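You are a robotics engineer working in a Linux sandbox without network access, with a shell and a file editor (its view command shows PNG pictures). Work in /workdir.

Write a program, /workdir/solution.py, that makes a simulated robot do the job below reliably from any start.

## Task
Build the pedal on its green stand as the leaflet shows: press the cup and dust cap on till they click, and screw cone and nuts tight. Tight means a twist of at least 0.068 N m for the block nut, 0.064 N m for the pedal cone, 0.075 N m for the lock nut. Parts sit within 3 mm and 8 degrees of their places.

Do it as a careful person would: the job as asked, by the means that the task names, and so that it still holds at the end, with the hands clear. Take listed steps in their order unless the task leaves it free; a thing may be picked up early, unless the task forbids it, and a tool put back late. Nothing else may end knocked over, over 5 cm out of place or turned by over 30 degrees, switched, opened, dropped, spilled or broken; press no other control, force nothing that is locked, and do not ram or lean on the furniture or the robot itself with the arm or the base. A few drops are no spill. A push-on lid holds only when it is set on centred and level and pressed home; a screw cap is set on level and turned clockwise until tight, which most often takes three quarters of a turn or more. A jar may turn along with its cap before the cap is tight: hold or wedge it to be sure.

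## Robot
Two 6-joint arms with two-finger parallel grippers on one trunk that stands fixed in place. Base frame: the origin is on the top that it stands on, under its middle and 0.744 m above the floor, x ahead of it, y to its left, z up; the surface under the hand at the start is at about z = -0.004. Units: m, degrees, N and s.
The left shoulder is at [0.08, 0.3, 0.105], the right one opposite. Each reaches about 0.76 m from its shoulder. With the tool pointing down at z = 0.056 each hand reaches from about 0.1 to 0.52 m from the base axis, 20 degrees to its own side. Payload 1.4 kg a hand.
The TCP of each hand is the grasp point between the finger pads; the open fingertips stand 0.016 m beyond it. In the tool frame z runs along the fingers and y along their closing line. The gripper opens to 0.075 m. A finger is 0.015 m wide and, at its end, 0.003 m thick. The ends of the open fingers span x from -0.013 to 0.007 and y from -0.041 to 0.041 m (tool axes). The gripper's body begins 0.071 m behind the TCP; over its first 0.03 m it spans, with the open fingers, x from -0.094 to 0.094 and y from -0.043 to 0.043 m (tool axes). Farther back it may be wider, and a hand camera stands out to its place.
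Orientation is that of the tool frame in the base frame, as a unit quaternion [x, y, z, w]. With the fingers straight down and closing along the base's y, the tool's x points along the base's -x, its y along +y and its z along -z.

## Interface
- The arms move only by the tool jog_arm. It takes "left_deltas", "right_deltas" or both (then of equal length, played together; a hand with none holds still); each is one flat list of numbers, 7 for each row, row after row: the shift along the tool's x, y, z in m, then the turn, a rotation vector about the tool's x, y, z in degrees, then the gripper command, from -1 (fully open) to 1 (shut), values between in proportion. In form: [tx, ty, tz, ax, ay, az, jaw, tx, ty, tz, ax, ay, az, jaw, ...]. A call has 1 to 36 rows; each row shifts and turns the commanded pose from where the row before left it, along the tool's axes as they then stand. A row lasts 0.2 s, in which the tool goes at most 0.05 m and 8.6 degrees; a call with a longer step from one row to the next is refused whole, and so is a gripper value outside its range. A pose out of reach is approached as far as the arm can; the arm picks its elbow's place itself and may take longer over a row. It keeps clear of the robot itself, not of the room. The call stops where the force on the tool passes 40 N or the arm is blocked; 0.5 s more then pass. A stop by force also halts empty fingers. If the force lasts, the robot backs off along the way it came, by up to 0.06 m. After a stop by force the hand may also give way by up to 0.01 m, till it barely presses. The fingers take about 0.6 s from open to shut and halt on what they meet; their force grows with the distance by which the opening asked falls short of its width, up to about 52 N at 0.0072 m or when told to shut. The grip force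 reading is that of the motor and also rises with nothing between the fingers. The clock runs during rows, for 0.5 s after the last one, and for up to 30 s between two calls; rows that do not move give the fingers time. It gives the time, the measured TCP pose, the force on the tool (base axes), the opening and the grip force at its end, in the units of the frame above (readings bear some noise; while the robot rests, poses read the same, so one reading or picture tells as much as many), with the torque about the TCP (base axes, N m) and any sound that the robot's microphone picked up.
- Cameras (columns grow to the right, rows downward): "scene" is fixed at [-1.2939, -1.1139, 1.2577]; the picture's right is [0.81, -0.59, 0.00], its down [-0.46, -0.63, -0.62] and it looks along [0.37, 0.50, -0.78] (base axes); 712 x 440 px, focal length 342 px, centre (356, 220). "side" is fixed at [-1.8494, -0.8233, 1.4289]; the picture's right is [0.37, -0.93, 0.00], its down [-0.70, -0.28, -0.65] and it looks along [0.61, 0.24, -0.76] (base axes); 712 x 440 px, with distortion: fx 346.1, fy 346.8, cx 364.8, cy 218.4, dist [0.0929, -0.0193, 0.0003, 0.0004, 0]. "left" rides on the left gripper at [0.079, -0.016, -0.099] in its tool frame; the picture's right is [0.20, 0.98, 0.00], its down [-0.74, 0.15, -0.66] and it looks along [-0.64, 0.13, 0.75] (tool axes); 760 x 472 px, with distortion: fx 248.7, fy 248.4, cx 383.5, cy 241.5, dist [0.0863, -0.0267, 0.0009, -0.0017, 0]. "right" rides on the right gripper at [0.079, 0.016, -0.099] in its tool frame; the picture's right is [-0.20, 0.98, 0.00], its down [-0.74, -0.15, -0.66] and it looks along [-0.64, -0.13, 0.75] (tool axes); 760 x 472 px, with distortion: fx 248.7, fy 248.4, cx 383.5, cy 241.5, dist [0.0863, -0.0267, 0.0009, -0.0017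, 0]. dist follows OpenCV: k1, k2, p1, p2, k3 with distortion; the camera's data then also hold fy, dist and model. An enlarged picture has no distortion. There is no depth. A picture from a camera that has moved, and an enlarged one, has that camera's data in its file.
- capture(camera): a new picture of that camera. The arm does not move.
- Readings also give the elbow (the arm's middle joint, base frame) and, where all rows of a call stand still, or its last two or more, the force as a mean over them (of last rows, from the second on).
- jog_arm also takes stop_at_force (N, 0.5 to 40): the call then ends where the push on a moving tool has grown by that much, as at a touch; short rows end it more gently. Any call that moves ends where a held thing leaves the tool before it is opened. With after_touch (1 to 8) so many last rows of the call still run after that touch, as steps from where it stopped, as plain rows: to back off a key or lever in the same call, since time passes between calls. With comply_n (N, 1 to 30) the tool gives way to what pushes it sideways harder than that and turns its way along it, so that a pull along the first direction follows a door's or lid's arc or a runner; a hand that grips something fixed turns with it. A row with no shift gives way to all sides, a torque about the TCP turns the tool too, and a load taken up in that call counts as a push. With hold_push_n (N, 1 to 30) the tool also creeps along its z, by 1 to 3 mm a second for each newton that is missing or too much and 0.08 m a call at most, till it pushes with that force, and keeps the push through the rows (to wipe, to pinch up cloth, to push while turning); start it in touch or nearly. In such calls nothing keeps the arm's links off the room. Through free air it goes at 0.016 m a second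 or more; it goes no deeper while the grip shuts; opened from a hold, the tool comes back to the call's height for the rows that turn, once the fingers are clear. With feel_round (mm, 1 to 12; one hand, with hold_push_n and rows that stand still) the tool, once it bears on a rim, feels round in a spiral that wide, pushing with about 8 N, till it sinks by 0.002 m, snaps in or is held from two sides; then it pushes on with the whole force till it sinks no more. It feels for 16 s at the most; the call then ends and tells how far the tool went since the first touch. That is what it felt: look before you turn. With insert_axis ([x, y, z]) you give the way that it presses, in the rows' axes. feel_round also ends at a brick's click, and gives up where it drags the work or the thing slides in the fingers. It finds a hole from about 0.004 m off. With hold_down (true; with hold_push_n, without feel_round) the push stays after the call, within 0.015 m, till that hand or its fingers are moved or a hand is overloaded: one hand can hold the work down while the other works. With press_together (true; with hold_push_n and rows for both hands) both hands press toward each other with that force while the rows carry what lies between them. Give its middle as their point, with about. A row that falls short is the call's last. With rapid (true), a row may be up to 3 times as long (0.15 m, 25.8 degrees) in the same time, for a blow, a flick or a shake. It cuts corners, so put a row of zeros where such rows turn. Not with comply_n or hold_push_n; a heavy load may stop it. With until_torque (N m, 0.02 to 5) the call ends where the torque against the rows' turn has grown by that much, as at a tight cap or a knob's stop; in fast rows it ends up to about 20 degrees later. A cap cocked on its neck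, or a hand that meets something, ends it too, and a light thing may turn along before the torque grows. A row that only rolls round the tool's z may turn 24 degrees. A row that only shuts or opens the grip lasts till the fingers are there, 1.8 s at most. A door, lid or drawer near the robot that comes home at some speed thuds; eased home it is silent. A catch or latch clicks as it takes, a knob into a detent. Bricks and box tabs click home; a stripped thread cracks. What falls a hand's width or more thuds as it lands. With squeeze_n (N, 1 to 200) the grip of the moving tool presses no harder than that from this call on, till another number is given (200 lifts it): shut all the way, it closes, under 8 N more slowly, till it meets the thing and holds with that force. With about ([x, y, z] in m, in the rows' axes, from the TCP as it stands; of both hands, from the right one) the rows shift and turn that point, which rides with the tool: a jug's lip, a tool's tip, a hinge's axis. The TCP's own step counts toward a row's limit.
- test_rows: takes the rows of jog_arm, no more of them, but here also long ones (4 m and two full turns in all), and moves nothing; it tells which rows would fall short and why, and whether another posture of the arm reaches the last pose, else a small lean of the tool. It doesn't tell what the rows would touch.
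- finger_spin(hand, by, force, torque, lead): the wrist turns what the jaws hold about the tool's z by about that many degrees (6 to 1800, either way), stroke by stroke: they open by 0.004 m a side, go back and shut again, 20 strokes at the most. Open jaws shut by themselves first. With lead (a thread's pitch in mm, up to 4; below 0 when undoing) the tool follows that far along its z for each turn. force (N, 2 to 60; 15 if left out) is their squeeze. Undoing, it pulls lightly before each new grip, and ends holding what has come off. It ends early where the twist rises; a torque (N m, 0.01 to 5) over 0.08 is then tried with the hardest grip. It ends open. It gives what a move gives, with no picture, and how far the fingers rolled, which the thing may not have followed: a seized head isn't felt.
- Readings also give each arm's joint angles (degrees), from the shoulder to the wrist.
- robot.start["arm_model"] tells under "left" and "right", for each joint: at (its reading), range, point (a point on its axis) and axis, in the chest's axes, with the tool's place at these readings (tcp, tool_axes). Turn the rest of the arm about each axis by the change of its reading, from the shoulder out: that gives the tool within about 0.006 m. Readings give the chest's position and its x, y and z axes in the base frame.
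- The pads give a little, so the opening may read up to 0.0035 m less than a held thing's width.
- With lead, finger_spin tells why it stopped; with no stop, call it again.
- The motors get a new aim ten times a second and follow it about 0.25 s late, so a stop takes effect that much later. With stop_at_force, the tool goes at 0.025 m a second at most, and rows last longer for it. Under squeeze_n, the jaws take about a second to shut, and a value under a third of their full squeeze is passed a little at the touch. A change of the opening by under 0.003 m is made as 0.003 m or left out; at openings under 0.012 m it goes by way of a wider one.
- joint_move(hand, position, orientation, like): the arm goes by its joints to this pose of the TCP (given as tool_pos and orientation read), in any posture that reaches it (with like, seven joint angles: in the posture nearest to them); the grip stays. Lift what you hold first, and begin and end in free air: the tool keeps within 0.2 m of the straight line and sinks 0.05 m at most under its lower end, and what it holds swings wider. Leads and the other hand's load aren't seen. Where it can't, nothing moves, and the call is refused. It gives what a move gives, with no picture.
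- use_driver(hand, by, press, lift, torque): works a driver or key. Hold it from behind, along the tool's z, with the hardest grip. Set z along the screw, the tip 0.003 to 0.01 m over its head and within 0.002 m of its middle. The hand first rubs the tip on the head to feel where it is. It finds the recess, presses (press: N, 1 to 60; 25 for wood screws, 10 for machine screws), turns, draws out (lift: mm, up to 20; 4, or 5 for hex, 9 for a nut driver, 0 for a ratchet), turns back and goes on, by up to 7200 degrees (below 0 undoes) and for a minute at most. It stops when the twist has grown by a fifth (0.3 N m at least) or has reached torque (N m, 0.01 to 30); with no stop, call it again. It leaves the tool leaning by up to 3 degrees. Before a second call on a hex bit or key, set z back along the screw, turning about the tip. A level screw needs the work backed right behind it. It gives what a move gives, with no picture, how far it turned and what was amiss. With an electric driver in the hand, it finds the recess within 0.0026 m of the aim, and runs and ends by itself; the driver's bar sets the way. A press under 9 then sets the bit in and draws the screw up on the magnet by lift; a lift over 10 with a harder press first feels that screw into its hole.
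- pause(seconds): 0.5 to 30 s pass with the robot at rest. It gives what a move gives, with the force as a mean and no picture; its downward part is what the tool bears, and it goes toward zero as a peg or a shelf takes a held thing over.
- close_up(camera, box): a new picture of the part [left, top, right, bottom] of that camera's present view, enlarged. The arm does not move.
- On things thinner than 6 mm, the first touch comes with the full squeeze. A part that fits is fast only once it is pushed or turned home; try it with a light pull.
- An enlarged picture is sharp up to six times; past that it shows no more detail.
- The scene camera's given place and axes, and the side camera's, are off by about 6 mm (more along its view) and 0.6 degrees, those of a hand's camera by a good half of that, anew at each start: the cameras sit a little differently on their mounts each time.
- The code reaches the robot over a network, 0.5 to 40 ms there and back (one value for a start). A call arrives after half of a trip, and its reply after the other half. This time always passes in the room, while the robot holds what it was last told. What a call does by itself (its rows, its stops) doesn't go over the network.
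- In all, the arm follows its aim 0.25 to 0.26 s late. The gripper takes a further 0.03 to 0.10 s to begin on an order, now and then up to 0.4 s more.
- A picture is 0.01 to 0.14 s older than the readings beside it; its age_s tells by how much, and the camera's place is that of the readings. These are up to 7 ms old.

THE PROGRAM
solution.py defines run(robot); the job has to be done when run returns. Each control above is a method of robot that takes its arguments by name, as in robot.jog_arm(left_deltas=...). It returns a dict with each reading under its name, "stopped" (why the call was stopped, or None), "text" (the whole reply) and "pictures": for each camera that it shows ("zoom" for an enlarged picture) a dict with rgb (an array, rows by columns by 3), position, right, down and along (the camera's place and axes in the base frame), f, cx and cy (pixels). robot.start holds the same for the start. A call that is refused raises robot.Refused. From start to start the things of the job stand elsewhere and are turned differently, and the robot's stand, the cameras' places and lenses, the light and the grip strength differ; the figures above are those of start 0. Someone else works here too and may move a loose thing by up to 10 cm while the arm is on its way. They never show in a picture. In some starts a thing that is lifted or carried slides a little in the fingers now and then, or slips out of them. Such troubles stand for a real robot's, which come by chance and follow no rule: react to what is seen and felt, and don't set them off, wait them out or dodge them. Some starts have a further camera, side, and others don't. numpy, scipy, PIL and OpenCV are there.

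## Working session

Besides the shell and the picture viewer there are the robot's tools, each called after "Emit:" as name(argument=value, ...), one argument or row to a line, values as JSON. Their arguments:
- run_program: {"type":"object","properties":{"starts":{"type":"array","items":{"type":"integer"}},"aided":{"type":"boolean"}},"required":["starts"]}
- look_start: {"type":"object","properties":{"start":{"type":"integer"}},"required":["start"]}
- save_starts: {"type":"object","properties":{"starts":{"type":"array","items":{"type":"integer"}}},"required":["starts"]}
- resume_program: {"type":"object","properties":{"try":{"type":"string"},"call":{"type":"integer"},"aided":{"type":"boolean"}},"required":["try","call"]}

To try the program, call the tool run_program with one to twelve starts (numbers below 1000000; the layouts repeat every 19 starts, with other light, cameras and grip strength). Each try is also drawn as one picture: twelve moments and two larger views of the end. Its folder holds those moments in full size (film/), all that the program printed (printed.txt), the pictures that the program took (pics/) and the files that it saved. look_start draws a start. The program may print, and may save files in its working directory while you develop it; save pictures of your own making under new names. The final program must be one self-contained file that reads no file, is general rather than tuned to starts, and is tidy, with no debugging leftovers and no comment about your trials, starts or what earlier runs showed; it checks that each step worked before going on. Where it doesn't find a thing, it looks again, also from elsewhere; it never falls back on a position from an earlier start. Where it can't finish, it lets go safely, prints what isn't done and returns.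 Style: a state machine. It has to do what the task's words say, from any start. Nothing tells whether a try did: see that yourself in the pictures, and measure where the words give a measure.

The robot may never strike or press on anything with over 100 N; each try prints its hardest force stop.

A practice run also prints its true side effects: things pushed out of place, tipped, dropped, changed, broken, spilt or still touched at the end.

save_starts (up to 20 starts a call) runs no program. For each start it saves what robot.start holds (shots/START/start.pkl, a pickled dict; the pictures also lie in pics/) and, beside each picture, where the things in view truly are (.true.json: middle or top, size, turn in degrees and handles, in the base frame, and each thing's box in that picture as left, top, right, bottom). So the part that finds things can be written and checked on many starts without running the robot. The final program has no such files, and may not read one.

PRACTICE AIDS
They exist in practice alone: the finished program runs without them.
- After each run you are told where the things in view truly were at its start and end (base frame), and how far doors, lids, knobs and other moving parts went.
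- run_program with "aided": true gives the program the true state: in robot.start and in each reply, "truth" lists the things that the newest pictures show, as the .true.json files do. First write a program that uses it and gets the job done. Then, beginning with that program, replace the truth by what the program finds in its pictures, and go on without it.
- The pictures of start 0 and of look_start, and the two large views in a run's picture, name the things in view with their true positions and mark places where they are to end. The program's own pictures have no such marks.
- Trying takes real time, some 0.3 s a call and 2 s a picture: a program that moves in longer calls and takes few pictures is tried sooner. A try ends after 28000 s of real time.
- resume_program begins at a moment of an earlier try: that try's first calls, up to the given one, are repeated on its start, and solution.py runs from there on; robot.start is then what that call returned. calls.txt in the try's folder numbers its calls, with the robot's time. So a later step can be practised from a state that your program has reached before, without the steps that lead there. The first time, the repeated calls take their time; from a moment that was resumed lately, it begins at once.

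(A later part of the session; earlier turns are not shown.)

```bash
cd /workdir; cat src/g_find.py src/h_cell.py src/i_gauge.py
```

```text
from f_arm import *


# ---------------------------------------------------------------- finding things in pictures

def on_level(view, pixels, height):
    """Where the rays through the pixels come down to a height; far away for those that do not."""
    rays = view.rays(pixels)
    return view.eye + rays * (height - view.eye[2]) / np.minimum(rays[:, 2:], -0.01)


def camera_doubt(view, frame, shift, turn):
    """The covariance that a doubt about the camera's pose gives to a frame in its view."""
    carry = lever(frame[:3, 3] - view.eye)
    return carry @ spread(shift, turn) @ carry.T


def best_fit(view, bodies, guesses, reach, doubt, tries=3, middle=None):
    """Slides each guessed frame over the picture by up to reach pixels, and fits the likeliest places."""
    middle = bodies[0][0].middle if middle is None else middle
    pixels = max(shape.radius for shape, _ in bodies) * view.focal[0] / norm(apply(guesses[0], middle) - view.eye)
    cell = int(np.clip(round(pixels / 35), 2, 4))
    places = [(score, guess, swung(view, guess, apply(guess, middle), shift)) for guess in guesses
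              for score, shift in view.slide(placed(bodies, guess), reach, cell, tries)]
    places.sort(key=lambda place: -place[0])
    fits = [fit_edges([view], bodies, frame, doubt(guess), guess, (2.5 * cell, 2 * cell, 4, 3, 2))
            for _, guess, frame in places[:tries]]
    best = max(fits, key=lambda fit: fit.merit, default=Fit(guesses[0]))
    if best.score == 0:
        return best
    loosened = fit_edges([view], bodies, best.frame, doubt(best.expected), best.expected, (7 * cell, 4 * cell, 2 * cell, 4, 2))
    return max(best, loosened, key=lambda fit: fit.merit)


def find_stand(view):
    """The best fit of the stand to the greenest patches of a picture whose camera is placed in the base frame."""
    green = cv2.medianBlur(view.tone[..., 2] - 0.3 * view.tone[..., 1], 5)
    usual, most = np.percentile(green, [80, 99.9])
    best = Fit(HERE)
    for share in (0.5, 0.7, 0.3):
        mask = (green > usual + share * (most - usual)).astype(np.uint8)
        mask = cv2.morphologyEx(mask, cv2.MORPH_CLOSE, np.ones((7, 7), np.uint8))
        _, _, stats, centres = cv2.connectedComponentsWithStats(mask)
        for area, centre in zip(stats[1:, cv2.CC_STAT_AREA], centres[1:]):
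            spot = on_level(view, centre, 25 * MM)[0]
            distance = norm(spot - view.eye)
            if norm(spot) < 0.7 and 0.0015 < area * (distance / view.focal[0]) ** 2 < 0.06 and best.score < 0.55:
                guesses = [pose(view.eye + scale * (spot - view.eye) - 20 * MM * EZ, rotation(EZ * yaw * DEG))
                           for scale in (0.86, 0.93, 1, 1.07, 1.15) for yaw in range(0, 180, 12)]
                fit = best_fit(view, [(STAND, HERE)], guesses, 24, lambda f: camera_doubt(view, f, 40 * MM, 8 * DEG), 8)
                if fit.score > best.score and view.sees(apply(fit.frame, STAND.points)).mean() > 0.6:
                    best = fit
    return best


def find_leaflet(views):
    """The best fit of the leaflet's bright sheet on either long side of the board."""
    low, high = LEAFLET_SHEET * MM
    share = np.linspace(-0.9, 0.9, 8)
    across, up = np.r_[share, share, [-1] * 8, [1] * 8], np.r_[[-1] * 8, [1] * 8, share, share]
    rims = [np.c_[across * 0.21 * scale, (low + high + np.outer(up * scale, high - low)) / 2] for scale in (0.94, 1.06)]
    depths = np.arange(0.17, 0.35, 0.008)
    spots = np.array(list(itertools.product(np.arange(-0.3, 0.3, 0.008), [*depths, *-depths], [TABLE_LEVEL])))
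    guesses = []
    for side, yaw in itertools.product((-1, 1), np.arange(-24, 25, 3) * DEG):
        axes, places = rotation(EZ * (yaw + (side < 0) * np.pi)), spots[spots[:, 1] * side > 0]
        contrast = np.zeros(len(places))
        for view in views:
            inner, outer = (view.project((places[:, None] + rim @ axes.T).reshape(-1, 3)) for rim in rims)
            shown = (view.inside(inner) & view.inside(outer)).reshape(len(places), -1)
            inner, outer = (view.sample(view.tone[..., 0], p.reshape(len(places), -1, 2)) for p in (inner, outer))
            contrast += (np.clip(inner - outer, -0.4, 0.4) * shown).sum(axis=1)
        guesses.append((contrast.max(), pose(places[contrast.argmax()], axes)))
    frame = max(guesses, key=lambda guess: guess[0])[1]
    return fit_edges(views, [(LEAFLET, HERE)], frame, spread(np.array([15, 15, 2]) * MM, np.array([0.3, 0.3, 4]) * DEG))


def find_mount(arm):
    """Where the camera sits on the hand, from its pictures of the fingers at several openings."""
    normal, pull, count = np.linalg.inv(spread(4 * MM, 0.05 * DEG)), np.zeros(6), 0
    for opening in np.array([16, 30, 48, 75]) * MM:
        arm.set_opening(opening)
        hand, fingers = arm.hand, arm.hand_bodies(HERE, arm.width)[:2]
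        view = arm.look(np.vstack([apply(hand @ own, shape.points) for shape, own in fingers]), border=8)
        view.frame, view.blockers = arm.mount, []
        guesses = [pose(along * MM * arm.mount[:3, 2]) for along in (-6, -3, 0, 3, 6)]
        guesses = [pose(guess[:3, 3] + swung(view, HERE, np.zeros(3), shift)[:3, 3]) for guess in guesses
                   for _, shift in view.slide(placed(fingers, guess), 0.08 * view.focal[0], 3)]
        fit = max((fit_edges([view], fingers, guess, spread(20 * MM, 0.05 * DEG), HERE, (12, 8, 5, 3, 2))
                   for guess in guesses), key=lambda fit: fit.score)
        trace("  mount", opening, round(fit.score, 2), (fit.frame[:3, 3] / MM).round(2))  # DEV
        if fit.score > 0.45:
            normal, pull, count = normal + fit.info, pull + fit.info @ difference(fit.frame, HERE), count + 1
    return inverse(nudged(HERE, np.linalg.solve(normal, pull))) @ arm.mount if count > 1 else None
from g_find import *


# ---------------------------------------------------------------- the workplace

class Cell:
    """Both arms and all that they must keep clear of. Poses are in the board's frame, whose origin is under the stand."""
    BERTH = 20 * MM
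    STAND_POINTS = np.array([(0, 0, 165), (55, 40, 19), (55, -40, 19), (-55, 40, 19), (-55, -40, 19)]) * MM
    POSTURE_RANGE = (-25, -30, 40, 10, 45, -100), (100, 60, 140, 85, 135, 100)

    def __init__(self, robot):
        self.arms = [Arm(robot, "left"), Arm(robot, "right")]
        self.arms[0].twin, self.arms[1].twin = self.arms[::-1]
        self.board = HERE
        self.backdrop = []
        self.parts = [Part(step.kind) for step in STEPS]
        self.random = np.random.default_rng(0)
        self.postures = self.random.uniform(*self.POSTURE_RANGE, (12000, 6)) * DEG
        self.setbacks = 0
        self._hands = {}

    @property
    def floor(self):
        return [(TABLE, self.board), (BOARD, self.board)]

    @property
    def trunk_axes(self):
        return rotation(EZ * (heading(self.arms[0].foot - self.arms[1].foot) - np.pi / 2))

    @property
    def furniture(self):
        """The leaflet, the wall behind it, and the robot's pole, which stands between the arms' feet."""
        pole = np.mean([arm.foot - self.trunk_axes @ arm.told.points[0] for arm in self.arms], axis=0)
        return [*self.backdrop, (POLE, pose(pole, self.trunk_axes))]

    @property
    def plinths(self):
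        return [(PLINTH, pose(arm.foot, self.trunk_axes)) for arm in self.arms]

    def peg(self, step):
        return self.board @ pose(np.array(step.peg) * MM)

    def inward(self, points):
        """How far inside the board's rim the points lie."""
        return (BOARD_HALF - np.abs(apply(inverse(self.board), points)[..., :2])).min(axis=-1)

    def ground(self, part):
        """Raises a part that seems to have sunk into the board or the table."""
        corners = apply(part.frame, part.shape.corners)
        sunk = np.where(self.inward(corners) > 6 * MM, 0, TABLE_LEVEL) - corners[:, 2]
        part.frame = shifted(part.frame, max(0.0, sunk.max()) * EZ)

    def small_things(self, without=()):
        """The stand, the parts that no hand holds, and the bare pegs."""
        lying = [part for part in self.parts if part.frame is not None and part.holder is None]
        pegs = [pose(self.peg(step)[:3, 3] * (1, 1, 0)) for step in STEPS]
        return [(STAND, HERE), *((part.shape, part.frame) for part in lying if part not in without),
                *((PEG, peg) for peg in pegs if all(norm(part.frame[:2, 3] - peg[:2, 3]) > 12 * MM for part in lying))]

    def things(self, without=()):
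        return self.floor + self.furniture + self.small_things(without)

    def heard(self, *words):
        return any(word in sound for arm in self.arms for sound in arm.sounds for word in words)

    def hush(self):
        for arm in self.arms:
            arm.sounds.clear()

    def hands(self, arm):
        """The hand's pose in each of the sample postures."""
        if arm not in self._hands:
            self._hands[arm] = np.array([arm.real.forward(angles) for angles in self.postures])
        return self._hands[arm]

    def room(self, arm, angles, enough, also=()):
        """The room, up to enough, that an arm has to the known things, and over the height of any loose thing."""
        frame, links = arm.real.forward(angles), arm.link_bodies(angles)
        hand = arm.hand_bodies(frame, arm.width) + arm.load(frame)
        obstacles = [*self.things(), *arm.twin.bodies(), *also]
        half = clearance(links, obstacles, arm.told_gap(angles, arm.twin.angles, enough / 2))
        return np.array([clearance(hand, [*obstacles, links[0]], 2 * half), clearance(hand, [(CLUTTER, HERE)], enough)])

    def passable(self, arm, route):
        ends = [(angles, self.room(arm, angles, self.BERTH)) for angles in (route[0], route[-1])]
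        for angles in self.random.permutation(stepped(route, 15 * MM)):
            needed = np.min([room - 2 * MM + 0.06 * sweep(angles - at) for at, room in ends], axis=0)
            if (self.room(arm, angles, self.BERTH) < np.minimum(needed, self.BERTH)).any():
                return False
        return True

    def routes(self, arm, goal):
        """Ways through joint space from where the arm is to goal: the shorter ones first, or after a setback the higher."""
        def rising(angles, lift, share, scatter=0.0):
            lifted = angles - np.eye(6)[1] * lift * DEG
            return [angles, lifted, lifted + share * np.r_[0, (arm.HIGH - lifted)[1:]] + self.random.normal(0, scatter, 6)]

        shares = [(0, 0), (0.25, 0), (0, 0.25), (0.25, 0.25), (0.6, 0.25), (0.25, 0.6), (0.6, 0.6), (1, 1)]
        for (first, second), lift in itertools.product(shares[::-1] if self.setbacks % 2 else shares, (0, 6)):
            yield rising(arm.angles, lift, first) + rising(goal, lift, second)[::-1]
        for _ in range(200):
            out, back = (rising(end, self.random.uniform(0, 8), self.random.random(), 10 * DEG) for end in (arm.angles, goal))
            if all(arm.real.margin(angles) > arm.LIMIT_MARGIN for angles in (out[-1], back[-1])):
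                yield out + back[::-1]

    def go_to_any(self, arm, goals):
        """Takes the arm to the first of a few goals to which there is a free way, and tells whether there was one."""
        for goal in itertools.islice(goals, 6):
            for route in itertools.islice((route for route in self.routes(arm, goal) if self.passable(arm, route)), 5):
                path = stepped(route, 45 * MM)
                if arm.allows(path):
                    arm.take_bearings()
                    arm.slack = np.zeros(6)
                    arm.drive(path)
                    arm.take_bearings()
                    return True
        return False

    def travel(self, arm, goal):
        if not self.go_to_any(arm, [goal]):
            raise Setback(f"the {arm.side} arm has no free way")

    def make_room(self, descent, swing=0.0):
        """Parks the other arm out of the way of a descent, and of a swing of the hand to either side at its end."""
        hands = [turned(descent.hand, EZ * side * swing, descent.place[:3, 3]) for side in (-1, 1)]
        ends = [descent.arm.reach(hand, descent.below) for hand in hands]
        self.park(descent.arm.twin, [descent.above, descent.below, *(angles for angles in ends if angles is not None)])

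    def enter(self, descent):
        """Takes an arm to the start of a descent, and notes that as its way out."""
        arm = descent.arm
        self.travel(arm, descent.above)
        arm.way_out = descent.way, arm.hand[:3, 3]

    def viewpoints(self, arm, points, cost, blockers, berth=1.5 * BERTH, also=()):
        """Free postures from which the arm's camera sees the points, by the cost of the camera's offset from them."""
        cameras = self.hands(arm) @ arm.mount
        offsets = cameras[:, :3, 3] - np.mean(points, axis=0)
        x, y, z = np.einsum("ijk,ij->ki", cameras[:, :3, :3], -offsets)
        ahead = np.nonzero((np.abs(x) < 0.75 * z) & (y > -0.7 * z) & (y < 0.1 * z))[0]
        for angles in self.postures[ahead[np.argsort(cost(offsets[ahead], self.postures[ahead]))]]:
            if arm.camera(arm.real.forward(angles), blockers).sees(points, 15).all() \
                    and self.room(arm, angles, berth, also).min() >= berth:
                yield angles

    def look(self, arm, points=None, without=(), **options):
        """A picture in which all but the shapes and parts in without count as standing in the way."""
        blockers = [body for body in self.things(without) + self.plinths + arm.twin.bodies() if body[0] not in without]
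        return arm.look(points, blockers, **options)

    # getting to know the place

    def raise_arms(self):
        self._hands.clear()
        for arm in self.arms:
            arm.real = arm.told
            if arm.command([np.r_[np.clip(arm.angles[0], 0, arm.PARKED[0]), arm.HIGH[1:]]]):
                raise Setback(f"the {arm.side} arm cannot rise")
            arm.take_bearings()

    def glances(self, arm):
        """Pictures from high up, turning farther toward the middle each time."""
        for swing, roll in ((15, -45), (40, 0), (45, -40), (70, 0), (10, 0)):
            whim = self.random.uniform(-3, 3, 6) * (2, 1, 1, 0, 2, 3) * min(self.setbacks, 2)
            arm.drive([arm.HIGH + (whim + (swing, 0, 0, 0, 0, roll)) * DEG])
            yield arm.look()

    def find_board(self):
        """Sets the board's frame, with y toward the leaflet, and places both arms in it."""
        half_turn, board = pose(axes=rotation(EZ * np.pi)), None
        for arm in self.arms:
            seen = []
            for view in self.glances(arm):
                fit = find_stand(view)
                if fit.score > 0.48:
                    stand = fit_edges([view], [(STAND, HERE), (BOARD, HERE)], fit.frame, spread(20 * MM, 6 * DEG)).frame
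                    board = levelled(stand) if board is None else board
                    stand = stand if stand[:3, 0] @ board[:3, 0] > 0 else stand @ half_turn
                    seen.append((arm.angles, view.moved(inverse(stand))))
                if len(seen) == 2:
                    break
            if not seen:
                raise Setback(f"the {arm.side} camera does not find the stand")
            if arm is self.arms[0]:
                leaflet = find_leaflet([view for _, view in seen])
                if leaflet.score < 0.4:
                    raise Setback("the leaflet is not found")
                turn = HERE if leaflet.frame[1, 3] > 0 else half_turn
                board, seen = board @ turn, [(angles, view.moved(turn)) for angles, view in seen]
                self.backdrop = [(LEAFLET, turn @ leaflet.frame), (WALL, HERE)]
            arm.drawn, arm.sightings = arm.told.bent(np.zeros((7, 6)), inverse(board)), []
            for angles, view in seen:
                arm.learn(angles, view.frame, np.linalg.inv(spread(3 * MM, 0.4 * DEG)))
            arm.drive([arm.PARKED])

    def sight_stand(self, arm, reach):
        """A picture of the stand, which may show up to the angle reach off its place, and the stand's fit in it."""
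        built = [part for part in self.parts if part.step and part.kind in (BLOCK, PLATE)]
        view = self.look(arm, STAND.corners, [STAND, BOARD, TABLE, *built], border=reach * arm.lens["f"])
        guesses = [turned(HERE, unit(STAND.middle - view.eye) * roll, STAND.middle) for roll in np.linspace(-reach, reach, 5)]
        bodies = [(STAND, HERE), *((part.shape, part.frame) for part in built)]
        fit = best_fit(view, bodies, guesses, reach * view.focal[0], lambda f: spread(50 * MM, 20 * DEG))
        trace("  sight", view.n, arm.side, round(fit.score, 2), (difference(inverse(fit.frame) @ arm.hand, arm.hand) / np.repeat([MM, DEG], 3)).round(1))  # DEV
        return view, fit

    def follow_stand(self):
        """Looks whether the stand has moved on the board, and takes the frame of all poses along with it."""
        def cost(offsets, postures):
            known = np.min([np.linalg.norm(postures - angles, axis=1) for angles, _, _ in arm.sightings], axis=0)
            return 8 * np.abs(np.linalg.norm(offsets, axis=1) - 0.25) + known + 0.35 * np.linalg.norm(postures - arm.angles, axis=1)

        arm = min(self.arms, key=lambda arm: (arm.part is not None, norm(arm.hand[:2, 3])))
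        self.park(arm.twin)
        for attempt in range(3):
            postures = self.viewpoints(arm, self.STAND_POINTS, cost, self.furniture + arm.twin.bodies())
            if not self.go_to_any(arm, itertools.islice(postures, attempt, None)):
                return
            near = self.sight_stand(arm, 5 * DEG)[1]
            fit = near if near.score > 0.4 else find_stand(arm.look())
            moved = pose(apply(fit.frame, 0.1 * EZ) * (1, 1, 0), rotation(EZ * wrap(heading(fit.frame[:3, 0]), np.pi)))
            trace("  stand moved", fit.score, difference(moved, HERE) / np.repeat([MM, DEG], 3))  # DEV
            if fit.score > 0.4 and norm(difference(moved, HERE) / np.repeat([2.5 * MM, 0.7 * DEG], 3)) > 1:
                self.move_frame(inverse(moved))
            elif fit is near:
                return

    def move_frame(self, change):
        self.board, self.backdrop = change @ self.board, placed(self.backdrop, change)
        for part in self.parts:
            if part.frame is not None and not (part.step or part.holder):
                part.frame = change @ part.frame
        for arm in self.arms:
            arm.drawn = arm.drawn.bent(np.zeros((7, 6)), change)
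            arm.sightings = [(angles, change @ camera, covariance) for angles, camera, covariance in arm.sightings]
            arm.recalibrate()
        self._hands.clear()

    def calibrate(self, arm):
        """Views the stand from postures that differ as much as they can."""
        def cost(offsets, postures):
            novelty = np.min([np.linalg.norm(postures - angles, axis=1) for angles, _, _ in arm.sightings], axis=0)
            away = np.linalg.norm(postures - arm.angles, axis=1)
            return 8 * np.abs(np.linalg.norm(offsets, axis=1) - distance) - np.minimum(novelty, 1.2) + 0.35 * away

        for distance in np.r_[0.36, 0.33, 0.3, [0.25] * 8]:
            berth = self.BERTH * np.interp(len(arm.sightings), (2, 6), (3.5, 1.5))
            blockers = self.furniture + arm.twin.bodies()
            if self.go_to_any(arm, self.viewpoints(arm, self.STAND_POINTS, cost, blockers, berth)):
                view, fit = self.sight_stand(arm, np.interp(len(arm.sightings), (2, 6), (7, 3)) * DEG)
                if fit.score > 0.48:
                    arm.learn(arm.angles, inverse(fit.frame) @ view.frame, lever(-view.eye).T @ fit.info @ lever(-view.eye))
        mount = find_mount(arm)
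        if len(arm.sightings) < 9 or mount is None:
            raise Setback(f"the {arm.side} arm's camera has not seen enough")
        arm.mount = mount
        arm.recalibrate()
        del self._hands[arm]

    def park(self, arm, twin_postures=()):
        """Puts an arm up, and swings it aside if the other arm needs the room, now or in one of its postures to come."""
        worker = [body for angles in (arm.twin.angles, *twin_postures) for body in arm.twin.bodies(angles)]
        goals = [np.r_[swing * DEG, arm.PARKED[1:]] for swing in (0, -25, -50, 45, 70)]
        goals = [arm.PARKED, *(goal for goal in goals if clearance(arm.bodies(goal), self.furniture, 50 * MM) >= 50 * MM)]
        goals.sort(key=lambda goal: -clearance(arm.bodies(goal), worker, 80 * MM))
        if sweep(arm.angles - goals[0]) > 50 * MM and not self.go_to_any(arm, goals):
            raise Setback(f"the {arm.side} arm has no free way")
from h_cell import *


# ---------------------------------------------------------------- measuring

def slip(part, size):
    """The doubt about a held part that may have slid and turned between the pads."""
    carry, turn = lever(part.frame[:3, 3] - PAD), np.array([6, 9, 6] if part.kind.swivels else [1.2, 2, 1.2])
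    return carry @ spread(size * np.array([1, 0.3, 1]) * MM, np.minimum(size * turn, 12) * DEG) @ carry.T


class Gauge:
    """A Kalman filter over the slack of both arms and the pose of one part, fed with close pictures."""
    SLACK = spread(1.5 * MM, 0.35 * DEG)
    PLAY = 0.09 * DEG
    JITTER = spread(0.06 * MM, 0.02 * DEG)
    RANGING = 0.012  # the share by which a thing's size in one picture may mislead about its distance
    PIVOTS = (0, -10, 10, -20, 20, -32, 32, -45, 45)
    TIPS = np.array([(0, 0, 165), (-26, 0, 148), (26, 0, 148), (-26, 0, 122), (26, 0, 122)]) * MM

    def __init__(self, cell):
        self.cell = cell
        self.covariance = block_diag(self.SLACK, self.SLACK, self.SLACK)
        self.marks = {arm: -np.inf for arm in cell.arms}
        self.part = self.doubt = None
        self.firm = False  # whether the holder's own camera last saw the part sit where it should

    def _slot(self, arm):
        return slice(0, 6) if arm is self.cell.arms[0] else slice(6, 12)

    def _carried(self, arm, frame):
        """How the state moves a frame that rides with an arm's hand."""
        rows = np.zeros((6, 18))
        if arm:
            rows[:, self._slot(arm)] = lever(frame[:3, 3] - arm.hand[:3, 3])
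        return rows

    def _catch_up(self, part):
        """Allows for the arms' moves since the last picture, and for a new part or a new doubt about it."""
        if part and (part is not self.part or part.doubt is not self.doubt):
            self.covariance = block_diag(self.covariance[:12, :12], part.doubt)
        self.part = part
        for arm in self.cell.arms:
            slot, kept = self._slot(arm), np.exp((self.marks[arm] - arm.travelled) / (250 * MM))
            play = arm.real.jacobian(arm.angles)[1] * self.PLAY * (kept < 1)
            self.covariance[slot] *= kept
            self.covariance[:, slot] *= kept
            self.covariance[slot, slot] += (1 - kept ** 2) * self.SLACK + play @ play.T + self.JITTER
            self.marks[arm] = arm.travelled

    def _fit(self, arm, view, bodies, guesses, rows):
        """Fits bodies at one of the guessed frames, which the state moves as rows tell."""
        view.frame = arm.hand @ arm.mount
        points = view.outline(placed(bodies, guesses[0]))[0]
        anchor = apply(inverse(guesses[0]), points.mean(axis=0)) if len(points) else bodies[0][0].middle
        doubt = rows @ self.covariance @ rows.T + self.JITTER / 10
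        carry, sight = lever(guesses[0][:3, :3] @ anchor)[:3], apply(guesses[0], anchor) - view.eye
        reach = 3 * np.sqrt(np.linalg.eigvalsh(carry @ doubt @ carry.T)[-1]) / norm(sight)
        doubt[:3, :3] += np.outer(sight, sight) * self.RANGING ** 2
        fit = best_fit(view, bodies, guesses, min(6 + reach * view.focal[0], 150), lambda _: doubt, 3, anchor)
        self.told = "%.2f/%d %s" % (fit.score, fit.count, "" if fit.info is None else (carry @ difference(fit.frame, fit.expected) / MM).round(1))  # DEV
        return fit if fit.count >= 25 else Fit(fit.frame)

    def _absorb(self, fit, rows):
        gain = self.covariance @ rows.T @ inverse(fit.doubt)
        change = gain @ difference(fit.frame, fit.expected)
        self.covariance = self.covariance - gain @ (fit.doubt - inverse(inverse(fit.doubt) + fit.info)) @ gain.T
        for arm in self.cell.arms:
            arm.slack = arm.slack + change[self._slot(arm)]
        self.part.frame = nudged(self.part.frame, change[12:])
        self.part.doubt = self.doubt = self.covariance[12:, 12:].copy()

    def _blockers(self, without):
        hands = [body for arm in self.cell.arms for body in arm.hand_bodies(arm.hand, arm.width)[:3]]
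        return hands + [(part.shape, part.place) for part in self.cell.parts if part.frame is not None and part not in without]

    def _see_pedal(self, arm, view):
        built = [part for part in self.cell.parts if part.step and part.kind in (PLATE, CUP) and part is not self.part]
        bodies, rows = [(STAND, HERE), *((part.shape, part.frame) for part in built)], -self._carried(arm, HERE)
        view.blockers = self._blockers(built)
        fit = self._fit(arm, view, bodies, [HERE], rows)
        trace("   pedal", view.n, arm.side, self.told)  # DEV
        if fit.score > 0.35:
            self._absorb(fit, rows)
        elif fit.count > 100:
            self.loosen(arm, 0.7)

    def _see_part(self, arm, view, variations):
        part = self.part
        view.blockers = [(STAND, HERE), *self._blockers([part])]
        rows = self._carried(part.holder, part.place) - self._carried(arm, part.place)
        rows[:, 12:] = np.kron(np.eye(2), part.holder.hand[:3, :3] if part.holder else np.eye(3))
        fit = self._fit(arm, view, [(part.shape, HERE)], [part.place @ each for each in variations], rows)
        trace("   part ", view.n, arm.side, self.told)  # DEV
        wanted = 0.75 * max(part.kind.clarity, part.clarity.get(arm, 0))
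        if part.holder and fit.score < wanted:
            fit = self._find_again(arm, view, rows, fit)
        if arm is part.holder:
            self.firm = fit.score >= 0.85 * wanted
        if fit.score < 0.62 * part.kind.clarity:
            return False
        part.frame = part.frame @ inverse(part.place) @ fit.expected
        part.clarity[arm] = fit.score
        self._absorb(fit, rows)
        return True

    def _find_again(self, arm, view, rows, poor):
        """A clearly better fit than the poor one, for a held part that has slid or a hand that is off; else the poor one."""
        part, hand, kept = self.part, self.part.holder.hand, self.covariance
        firm = self.firm and arm is not part.holder
        blind = part.holder if arm is not part.holder and part.kind in (BARREL, BLOCK) else None  # the part hides the stand
        self.covariance = kept + block_diag(*(4 * self.SLACK * (each is blind) for each in self.cell.arms), slip(part, 1 if firm else 3))
        pivoted = [turned(part.place, hand[:3, 1] * turn * DEG, apply(hand, PAD)) for turn in ([0] if firm else self.PIVOTS)]
        fit = self._fit(arm, view, [(part.shape, HERE)], pivoted, rows)
        trace("   slid?", view.n, arm.side, self.told)  # DEV
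        if fit.merit > poor.merit + 0.08 and (arm is part.holder or fit.merit > max(poor.merit + 0.15, 0.55)):
            return fit
        self.covariance = kept
        return poor

    def loosen(self, arm, size):
        """Adds to the doubt about where an arm is."""
        self._catch_up(self.part)
        self.covariance[self._slot(arm), self._slot(arm)] += size ** 2 * self.SLACK

    def inspect(self, arm, part, variations=(HERE,)):
        """Improves a part's pose with one arm's camera, and tells whether the part shows there."""
        self._catch_up(part)
        corners, slot = apply(part.place, part.shape.corners), self._slot(arm).start
        doubt = part.doubt[0, 0] + self.covariance[slot, slot] * (arm is not part.holder)
        view = arm.look(corners, border=arm.lens["f"] * (4 * MM + 3 * np.sqrt(doubt)) / norm(corners.mean(axis=0) - arm.camera().eye))
        return self._see_part(arm, view, variations)

    def measure(self, part, arms, variations=(HERE,)):
        """Improves the pose of a part on or over the pedal, and tells with which arms' cameras it shows."""
        self._catch_up(part)
        corners = apply(part.place, part.shape.corners[(part.shape.corners[:, 2] < 30 * MM) | bool(part.step)])
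        arms = [arm for arm in arms if arm.faces(corners)]
        views = {arm: arm.look(np.vstack([corners, self.TIPS]), border=15) for arm in arms}
        seen = []
        for arm in sorted(arms, key=lambda arm: arm is not part.holder):
            if arm is not part.holder:
                self._see_pedal(arm, views[arm])
            if self._see_part(arm, views[arm], variations):
                seen.append(arm)
        if part.holder in views:
            self._see_pedal(part.holder, views[part.holder])
        trace("  at", part.place[:3, 3] / MM, "lean", part.place[:2, 2] / DEG, "yaw", round(heading(part.place[:3, 0]) / DEG, 1), "in hand", part.frame[:3, 3] / MM, part.frame[:3, 2].round(3))  # DEV
        return seen

    def teach(self, arm):
        """Lets an arm's linkage take over what is known of its slack."""
        hand, carry, slot = arm.hand, lever(arm.camera().eye - arm.hand[:3, 3]), self._slot(arm)
        arm.learn(arm.angles, hand @ arm.mount, np.linalg.inv(carry @ self.covariance[slot, slot] @ carry.T))
        arm.slack = difference(hand, arm.real.forward(arm.angles))
```

```bash
cd /workdir; cat src/j_plan.py
```

```text
from i_gauge import *


# ---------------------------------------------------------------- choosing grips

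@dataclass(eq=False)
class Grip:
    """A way to hold a part: its pose in the hand, and the band by which it is held."""
    frame: np.ndarray
    band: Band
    cost: float = 0.0

    @property
    def width(self):
        return self.band.width * MM

    def moved(self, by):
        return Grip(self.frame @ by, self.band, self.cost)

    def hand(self, place):
        return place @ inverse(self.frame)


@dataclass(eq=False)
class Descent:
    """A straight approach to a part's place, from the motor angles above to those below; way points back along it."""
    arm: Arm
    grip: Grip
    place: np.ndarray
    opening: float
    above: np.ndarray
    below: np.ndarray
    cost: float
    way: np.ndarray
    skew: float = 0.0  # how far the closing fingers are to swing a lying part round

    @property
    def yaw(self):
        return heading(self.place[:3, 0])

    @property
    def hand(self):
        return self.grip.hand(self.place)

    def hand_at(self, part):
        """The hand's pose for the part where it is now. It does not follow a round part's turn about its axis."""
        place = skewed(part, part.place, self.skew)
        hand, axis = self.grip.hand(place), place[:3, 2] * (self.grip.band.turns == ALL_ROUND)
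        return turned(hand, axis * (difference(self.hand, hand)[3:] @ axis), place[:3, 3])


def cheapest(choices):
    return min(filter(None, choices), key=lambda choice: choice.cost, default=None)


def grip_at(band, edge, lean, cost=0.0):
    """The grip whose fingertips reach to the height edge of a part, and lean by that angle from its axis."""
    axes = hand_axes(0, lean)
    reach = (TIP_CORNERS - PAD) @ axes[2]
    height = edge - (reach.min() if abs(lean) <= np.pi / 2 else reach.max())
    return Grip(inverse(pose((band.x * MM, 0, height) - axes @ PAD, axes)), band, cost)


def grips(kind, leans):
    for band, lean in itertools.product(kind.bands, leans):
        edge, best = (band.lowest, 35) if abs(lean) <= 90 else (band.highest, -155)
        if edge is not None:
            grip = grip_at(band, edge * MM, lean * DEG, band.cost + abs(wrap((lean - best) * DEG)))
            yield grip.moved(pose(axes=rotation(-EZ * band.turns[0] * DEG)))


def grip_of(part):
    return Grip(part.frame, part.band)


def around(grip):
    """The opening at which the fingers pass around a part's corners."""
    return 1.1 * grip.width + 6.5 * MM


def turned_over(kind):
    return pose(2 * kind.shape.middle[2] * EZ, rotation(EX * np.pi))


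def skewed(part, place, skew):
    return turned(place, EZ * skew, apply(place, part.shape.middle))


def variants(kind, grip):
    """The grips that hold a part just as this one does, for all that can be told."""
    turned_ones = [grip.moved(pose(axes=rotation(EZ * (turn - grip.band.turns[0]) * DEG))) for turn in grip.band.turns]
    return turned_ones + [each.moved(turned_over(kind)) for each in turned_ones if kind.reversible]


def parting_way(hand, other):
    """The way by which a hand leaves another one without sweeping its fingers sideways through what both hold."""
    way = other[:3, 2] - hand[:3, 2]
    return unit(way - hand[:3, 1] * (way @ hand[:3, 1]))


def upright_grip(kind, grip):
    """The same grip with a reversible part counted as standing the way up that suits the hand."""
    return grip.moved(turned_over(kind)) if kind.reversible and grip.frame[:3, 2] @ (0.5, 0, 1) > 0 else grip


class Planner:
    """Finds grips, and poses for them, that the arms reach with room to spare."""
    MARGIN = 4.5 * DEG
    HOVER = 22 * MM
    LEANS = (35, 27, 42, 18, 50, 60, 70, 80, 90, 8, -5, -20)
    ODD_LEANS = (-35, -50, -65, -80, -100, -115, -125, -135, -150, -165, 180, 165, 150, 135, 125, 115, 105)
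    MEETING_RANGE = (0, -40, 45, -60, 35, -105), (100, 50, 150, 75, 145, 105)

    def __init__(self, cell):
        self.cell = cell
        self.postures = cell.random.uniform(*self.MEETING_RANGE, (15000, 6)) * DEG
        self.daring = False  # whether plans may use up most of that room

    def strain(self, arm, angles):
        """How awkward a posture is; after a setback also how far it is out of favour, by chance."""
        near_limit = max(0.0, 1 - arm.real.margin(angles) / (12 * DEG))
        whim = 0.15 * min(self.cell.setbacks, 3) * self.cell.random.random()
        return near_limit + 0.25 * (angles[4] - np.pi / 2) ** 2 + 0.15 * angles[5] ** 2 + max(0.0, 1 - angles[2]) + whim

    def crowding(self, arm, angles, hand, opening, without=()):
        """How close a posture comes to things, or None if it is too close."""
        bodies, links = arm.hand_bodies(hand, opening), arm.link_bodies(angles)
        floor, furniture, small = self.cell.floor, self.cell.furniture, self.cell.small_things(without)
        least = 2.5 if self.daring else 8
        return tightness((bodies[:2], floor, 0, 1), (bodies[:2], small, 0.8, 5), (bodies[:2], furniture, least / 2, 12),
                         (bodies[2:], floor + small + self.cell.plinths, least, 20), (bodies, links[:1], 15, 30),
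                         (bodies[2:] + links, furniture, least + 4, 30), (links[1:], floor + small, least + 4, 25),
                         (bodies + links[1:], arm.twin.link_bodies(arm.PARKED)[:1], 30, 70))

    def descent(self, arm, grip, place, opening, rises, without=(), way=EZ):
        """The way to a place from the farthest of rises (least, most) that the arm can make."""
        hand = grip.hand(place)
        angles = below = arm.reach(hand)
        cost = 0.0
        for rise in np.unique(np.r_[np.arange(0, rises[1], 12 * MM), rises]):
            higher = None if angles is None else arm.reach(shifted(hand, rise * way), angles)
            crowding = None if higher is None else self.crowding(arm, higher, shifted(hand, rise * way), opening, without)
            if crowding is None:
                if rise <= rises[0]:
                    return None
                cost += 6 * (rises[1] - rise)
                break
            angles, cost = higher, max(cost, crowding + self.strain(arm, higher))
        return Descent(arm, grip, place, opening, angles, below, cost + grip.cost, way)

    def easiest(self, arm, options, work_out, enough=3):
        """The best descent for the (grip, place) options, of which those with easy postures are tried first."""
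        postures = [(arm.reach(grip.hand(place)), grip, place) for grip, place in options]
        postures = sorted((p for p in postures if p[0] is not None), key=lambda p: self.strain(arm, p[0]))
        return cheapest(itertools.islice(filter(None, (work_out(grip, place) for _, grip, place in postures)), enough))

    def picking(self, arm, part, grip, place, skew=0.0):
        """The way down to a part that lies at place, or that is to lie there."""
        def work_out(variant, _):
            for spare in (22, 14, 8):
                opening = min(grip.width + spare * MM + part.kind.height * abs(np.sin(skew)), arm.WIDEST)
                descent = self.descent(arm, variant, place, opening, (least, max(least, 115 * MM)), [part])
                if descent:
                    eye = (descent.hand @ arm.mount)[:3, 3] + 20 * MM * EZ
                    unseen = hidden(apply(place, part.shape.corners), eye, self.cell.things([part])[2:], 0).mean()
                    return replace(descent, cost=descent.cost + 2 * unseen + (22 - spare) / 20 + 3 * abs(skew), skew=skew)
            return None

        place = skewed(part, place, skew)
        least = 175 * MM - place[2, 3] if apply(place, part.shape.corners)[:, 2].min() > 50 * MM else 35 * MM
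        hands = [(variant, variant.hand(place)) for variant in variants(part.kind, grip)]
        return self.easiest(arm, [(variant, place) for variant, hand in hands
                                  if abs(hand[2, 1]) < np.sin(12 * DEG) and hand[2, 2] < -np.cos(62 * DEG)], work_out)

    def placing(self, arm, step, grip, part):
        """The way down the step's rod or spindle, as far as the fingers can go along."""
        def work_out(_, place):
            for drop in np.unique(np.minimum([0, 2, 4, 7, 10, 15], max(0, step.mouths[-1] - 3 - step.rest))) * MM:
                rise = step.mouths[0] * MM + self.HOVER - place[2, 3] - drop
                descent = self.descent(arm, grip, shifted(place, drop * EZ), grip.width + 5 * MM, (rise, rise), [part])
                if descent:
                    descent.cost += drop / (60 * MM if step.kind.thin else 8 * MM)
                    return descent
            return None

        folds = step.kind.folds if step.kind.keyed else 24
        return self.easiest(arm, [(grip, step.frame(step.rest * MM, 2 * np.pi * k / folds)) for k in range(folds)], work_out, 2)

    def delivering(self, part, step):
        """The way onto the pedal for a part that is held; one that swivels may come to it aslant."""
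        turns = np.array([0, -10, 10, -20, 20, -30, 30] if part.kind.swivels else [0]) * DEG
        held = (Grip(turned(part.frame, EY * turn, part.frame[:3, 3]), part.band) for turn in turns)
        return next(filter(None, (self.placing(part.holder, step, grip, part) for grip in held)), None)

    def building(self, part, step):
        """The (arm, grip) pairs with which a part can be built in, with the cost of that in the grip; the best first."""
        descents = filter(None, (self.placing(arm, step, grip, part)
                                 for arm in self.cell.arms for grip in grips(part.kind, self.LEANS)))
        return [(d.arm, Grip(d.grip.frame, d.grip.band, d.cost)) for d in sorted(descents, key=lambda d: d.cost)]

    def direct(self, part, place, building):
        """The best descent to a part with one of the grips in which it can be built in."""
        best = None
        for arm, grip in building:
            if best is None or grip.cost + 0.3 < best.cost:
                best = cheapest([best, self.picking(arm, part, grip, place)])
        return best

    def meeting(self, giver, part, held, grip):
        """(How tight it is, the way of approach in the giver's hand) if one hand is to take what the other holds."""
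        hand, cost = grip.hand(held.frame), 0.0
        mine = giver.hand_bodies(HERE, held.width) + giver.hand_bodies(HERE, held.width + 12 * MM)
        way, retreat = parting_way(hand, HERE), parting_way(HERE, hand)
        for gap, spare in (*((-gap * retreat, 0) for gap in (0, 10, 30)), *((gap * way, 18) for gap in (0, 8, 20, 45))):
            theirs = giver.twin.hand_bodies(shifted(hand, gap * MM), grip.width + spare * MM)
            tight = tightness((theirs[:2], mine[:2] + mine[4:6], 2, 8), (theirs[2:], mine[2:6], 12, 40), (theirs[:2], mine[2:4], 12, 30))
            if tight is None:
                return None
            cost = max(cost, tight)
        unseen = hidden(apply(held.frame, part.shape.corners), (hand @ giver.twin.mount)[:3, 3], mine[:4], 0).mean()
        return cost + 2 * unseen, way

    def handing(self, giver, part, held, building):
        """The giver's motor angles, and the other arm's descent, for taking over a part in the grip held; or None."""
        def traits(hands):
            return np.hstack([hands[:, :3, 3], 0.15 * hands[:, :3, 0], 0.15 * hands[:, :3, 2]])

        taker = giver.twin
        meetings = [(variant, self.meeting(giver, part, held, variant))
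                    for arm, grip in building if arm is taker for variant in variants(part.kind, grip)]
        meetings = sorted(((Grip(grip.frame, grip.band, grip.cost + meeting[0]), meeting[1])
                           for grip, meeting in meetings if meeting), key=lambda meeting: meeting[0].cost)
        if not meetings:
            return None
        offers, takes = (np.array([arm.real.forward(angles) for angles in self.postures]) for arm in (giver, taker))
        handy, tree, choices = np.nonzero(np.abs(offers[:, 2, 3] - 0.3) < 0.12)[0], KDTree(traits(takes)), []
        for grip, way in meetings[:24]:
            for index in handy[np.argsort(tree.query(traits(offers[handy] @ grip.hand(held.frame)))[0])[:6]]:
                angles, offer = self.postures[index], offers[index]
                descent = self.descent(taker, grip, offer @ held.frame, grip.width + 18 * MM, (40 * MM, 60 * MM), [part],
                                       offer[:3, :3] @ way)
                if descent and self.apart(giver, angles, descent):
                    choices.append((descent.cost + self.strain(giver, angles), angles, descent))
        return min(choices, key=lambda choice: choice[0])[1:] if choices else None

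    def apart(self, giver, angles, descent):
        """Whether the giver, at these motor angles, is clear of all things and of the arm that takes over."""
        taker, hand, links = descent.arm, descent.hand, giver.link_bodies(angles)
        mine, theirs = giver.hand_bodies(giver.real.forward(angles), 40 * MM), taker.link_bodies(descent.below)
        tight = tightness((mine, self.cell.things() + links[:1] + theirs, 45, 46), (mine, [(CLUTTER, HERE)], 25, 26),
                          (links, self.cell.things()[2:] + theirs + taker.hand_bodies(hand, 40 * MM), 25, 26))
        return tight is not None and giver.allowed_beside(angles, (descent.below, descent.above))

    def clearings(self, part):
        """A few free spots on the board, those first that lie within easy reach of both arms."""
        spots = apply(self.cell.board, np.array(list(itertools.product(range(-220, 221, 10), range(-80, 81, 10), [0]))) * MM)
        for shape, frame in self.cell.small_things([part]):
            spots = spots[shape.box_gap(apply(inverse(frame), spots)) > part.shape.radius + 18 * MM]
        while len(spots):
            spot = spots[np.argmin(sum((np.linalg.norm(spots - arm.foot, axis=1) - 0.3) ** 2 for arm in self.cell.arms))]
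            spots = spots[np.linalg.norm(spots - spot, axis=1) > 70 * MM]
            yield spot

    def setting_down(self, arm, part, held, building=None):
        """A descent that lays a part on the board; with building, so that it can then be built in without more ado."""
        for spot, tilt in itertools.product(itertools.islice(self.clearings(part), 6), part.kind.rests):
            for attitude in part.kind.attitudes(tilt, 30 * DEG):
                descent = self.picking(arm, part, held, shifted(attitude, spot))
                if descent and (building is None or self.direct(part, descent.place, building)):
                    return descent
        return None

    def fetching(self, parts, building):
        """The one of the parts, and the descent to it, by which it gets to the pedal with the least regripping."""
        direct = {self.direct(part, part.frame, building): part for part in parts}
        if any(direct):
            return direct[cheapest(direct)], cheapest(direct)
        leans, skews = (range(-177, 181, 3), (0, -15, 15, -30, 30)) if self.daring else (self.LEANS + self.ODD_LEANS, [0])
        taken = {self.picking(arm, part, grip, part.frame, skew * DEG): part for part in parts for arm in self.cell.arms
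                 for grip in grips(part.kind, leans) for skew in (skews if abs(part.frame[2, 2]) < 0.5 else [0])}
        pickings = sorted(filter(None, taken), key=lambda descent: descent.cost - 0.7 * descent.grip.cost)
        for sequel, descent in itertools.product((self.handing, self.setting_down), pickings[:8]):
            if sequel(descent.arm, taken[descent], descent.grip, building):
                return taken[descent], descent
        return taken[cheapest(taken)], cheapest(taken)

    # screwing and pressing

    def stack(self, step):
        """The parts that the fingertips come close to, by design, while they fix a part."""
        return [part for part in self.cell.parts if part.step and (part.step.x == step.x or part.kind is PLATE)]

    def fixing(self, arm, part, grip, azimuth):
        """The way down to a part on the pedal for open fingers that lean toward azimuth."""
        place = part.step.held_at(part.frame[2, 3], azimuth)
        rise = 180 * MM - apply(grip.hand(place), TIP_CORNERS)[:, 2].min()
        return self.descent(arm, grip, place, around(grip), (rise, rise), self.stack(part.step))

    def pressing(self, part):
        hold, found = part.step.hold, []
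        for arm, lean in itertools.product(self.cell.arms, np.array([12, 20, 28, 36, 45]) * DEG):
            options = [(grip_at(hold, hold.lowest * MM, lean, 2 * lean), part.step.frame(part.frame[2, 3], turn * DEG))
                       for turn in ALL_ROUND]
            found.append(self.easiest(arm, options, lambda grip, place: self.fixing(arm, part, grip, heading(place[:3, 0]))))
        return cheapest(found)

    def turning(self, part):
        """The best (descent to a nut, angle through which the hand can swing, half of it to either side)."""
        step, choices = part.step, []
        for arm, lean in itertools.product(self.cell.arms, np.array([14, 21, 28, 36, 45]) * DEG):
            grip, arc = grip_at(step.hold, step.hold.lowest * MM, lean), []
            for azimuth in heading(-arm.foot) + np.arange(-90, 91, 5) * DEG:
                angles, crowding = arm.reach(grip.hand(shifted(step.held_at(part.frame[2, 3], azimuth), 3 * MM * EZ))), None
                if arm.real.margin(angles) > self.MARGIN:
                    crowding = self.crowding(arm, angles, grip.hand(step.held_at(0, azimuth)), around(grip), self.stack(step))
                arc = [] if crowding is None else [*arc, (azimuth, crowding + 0.3 * self.strain(arm, angles))]
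                eye = (grip.hand(step.held_at(0, azimuth)) @ arm.mount)[:3, 3]
                shown = not STAND.hides(apply(step.frame(), np.array([(0, 3.5, 10.5), (0, -3.5, 10.5)]) * MM), eye, 0).any()
                for first in range(len(arc) - 5 if shown or not step.x else 0):
                    span, worst = azimuth - arc[first][0], max(cost for _, cost in arc[first:])
                    choices.append((worst + 3 / span + lean, arm, grip, azimuth, span))
        for _, arm, grip, azimuth, span in sorted(choices, key=lambda choice: choice[0]):
            descent = self.fixing(arm, part, grip, azimuth - span / 2)
            if descent:
                return descent, span
        return None, 0.0
```

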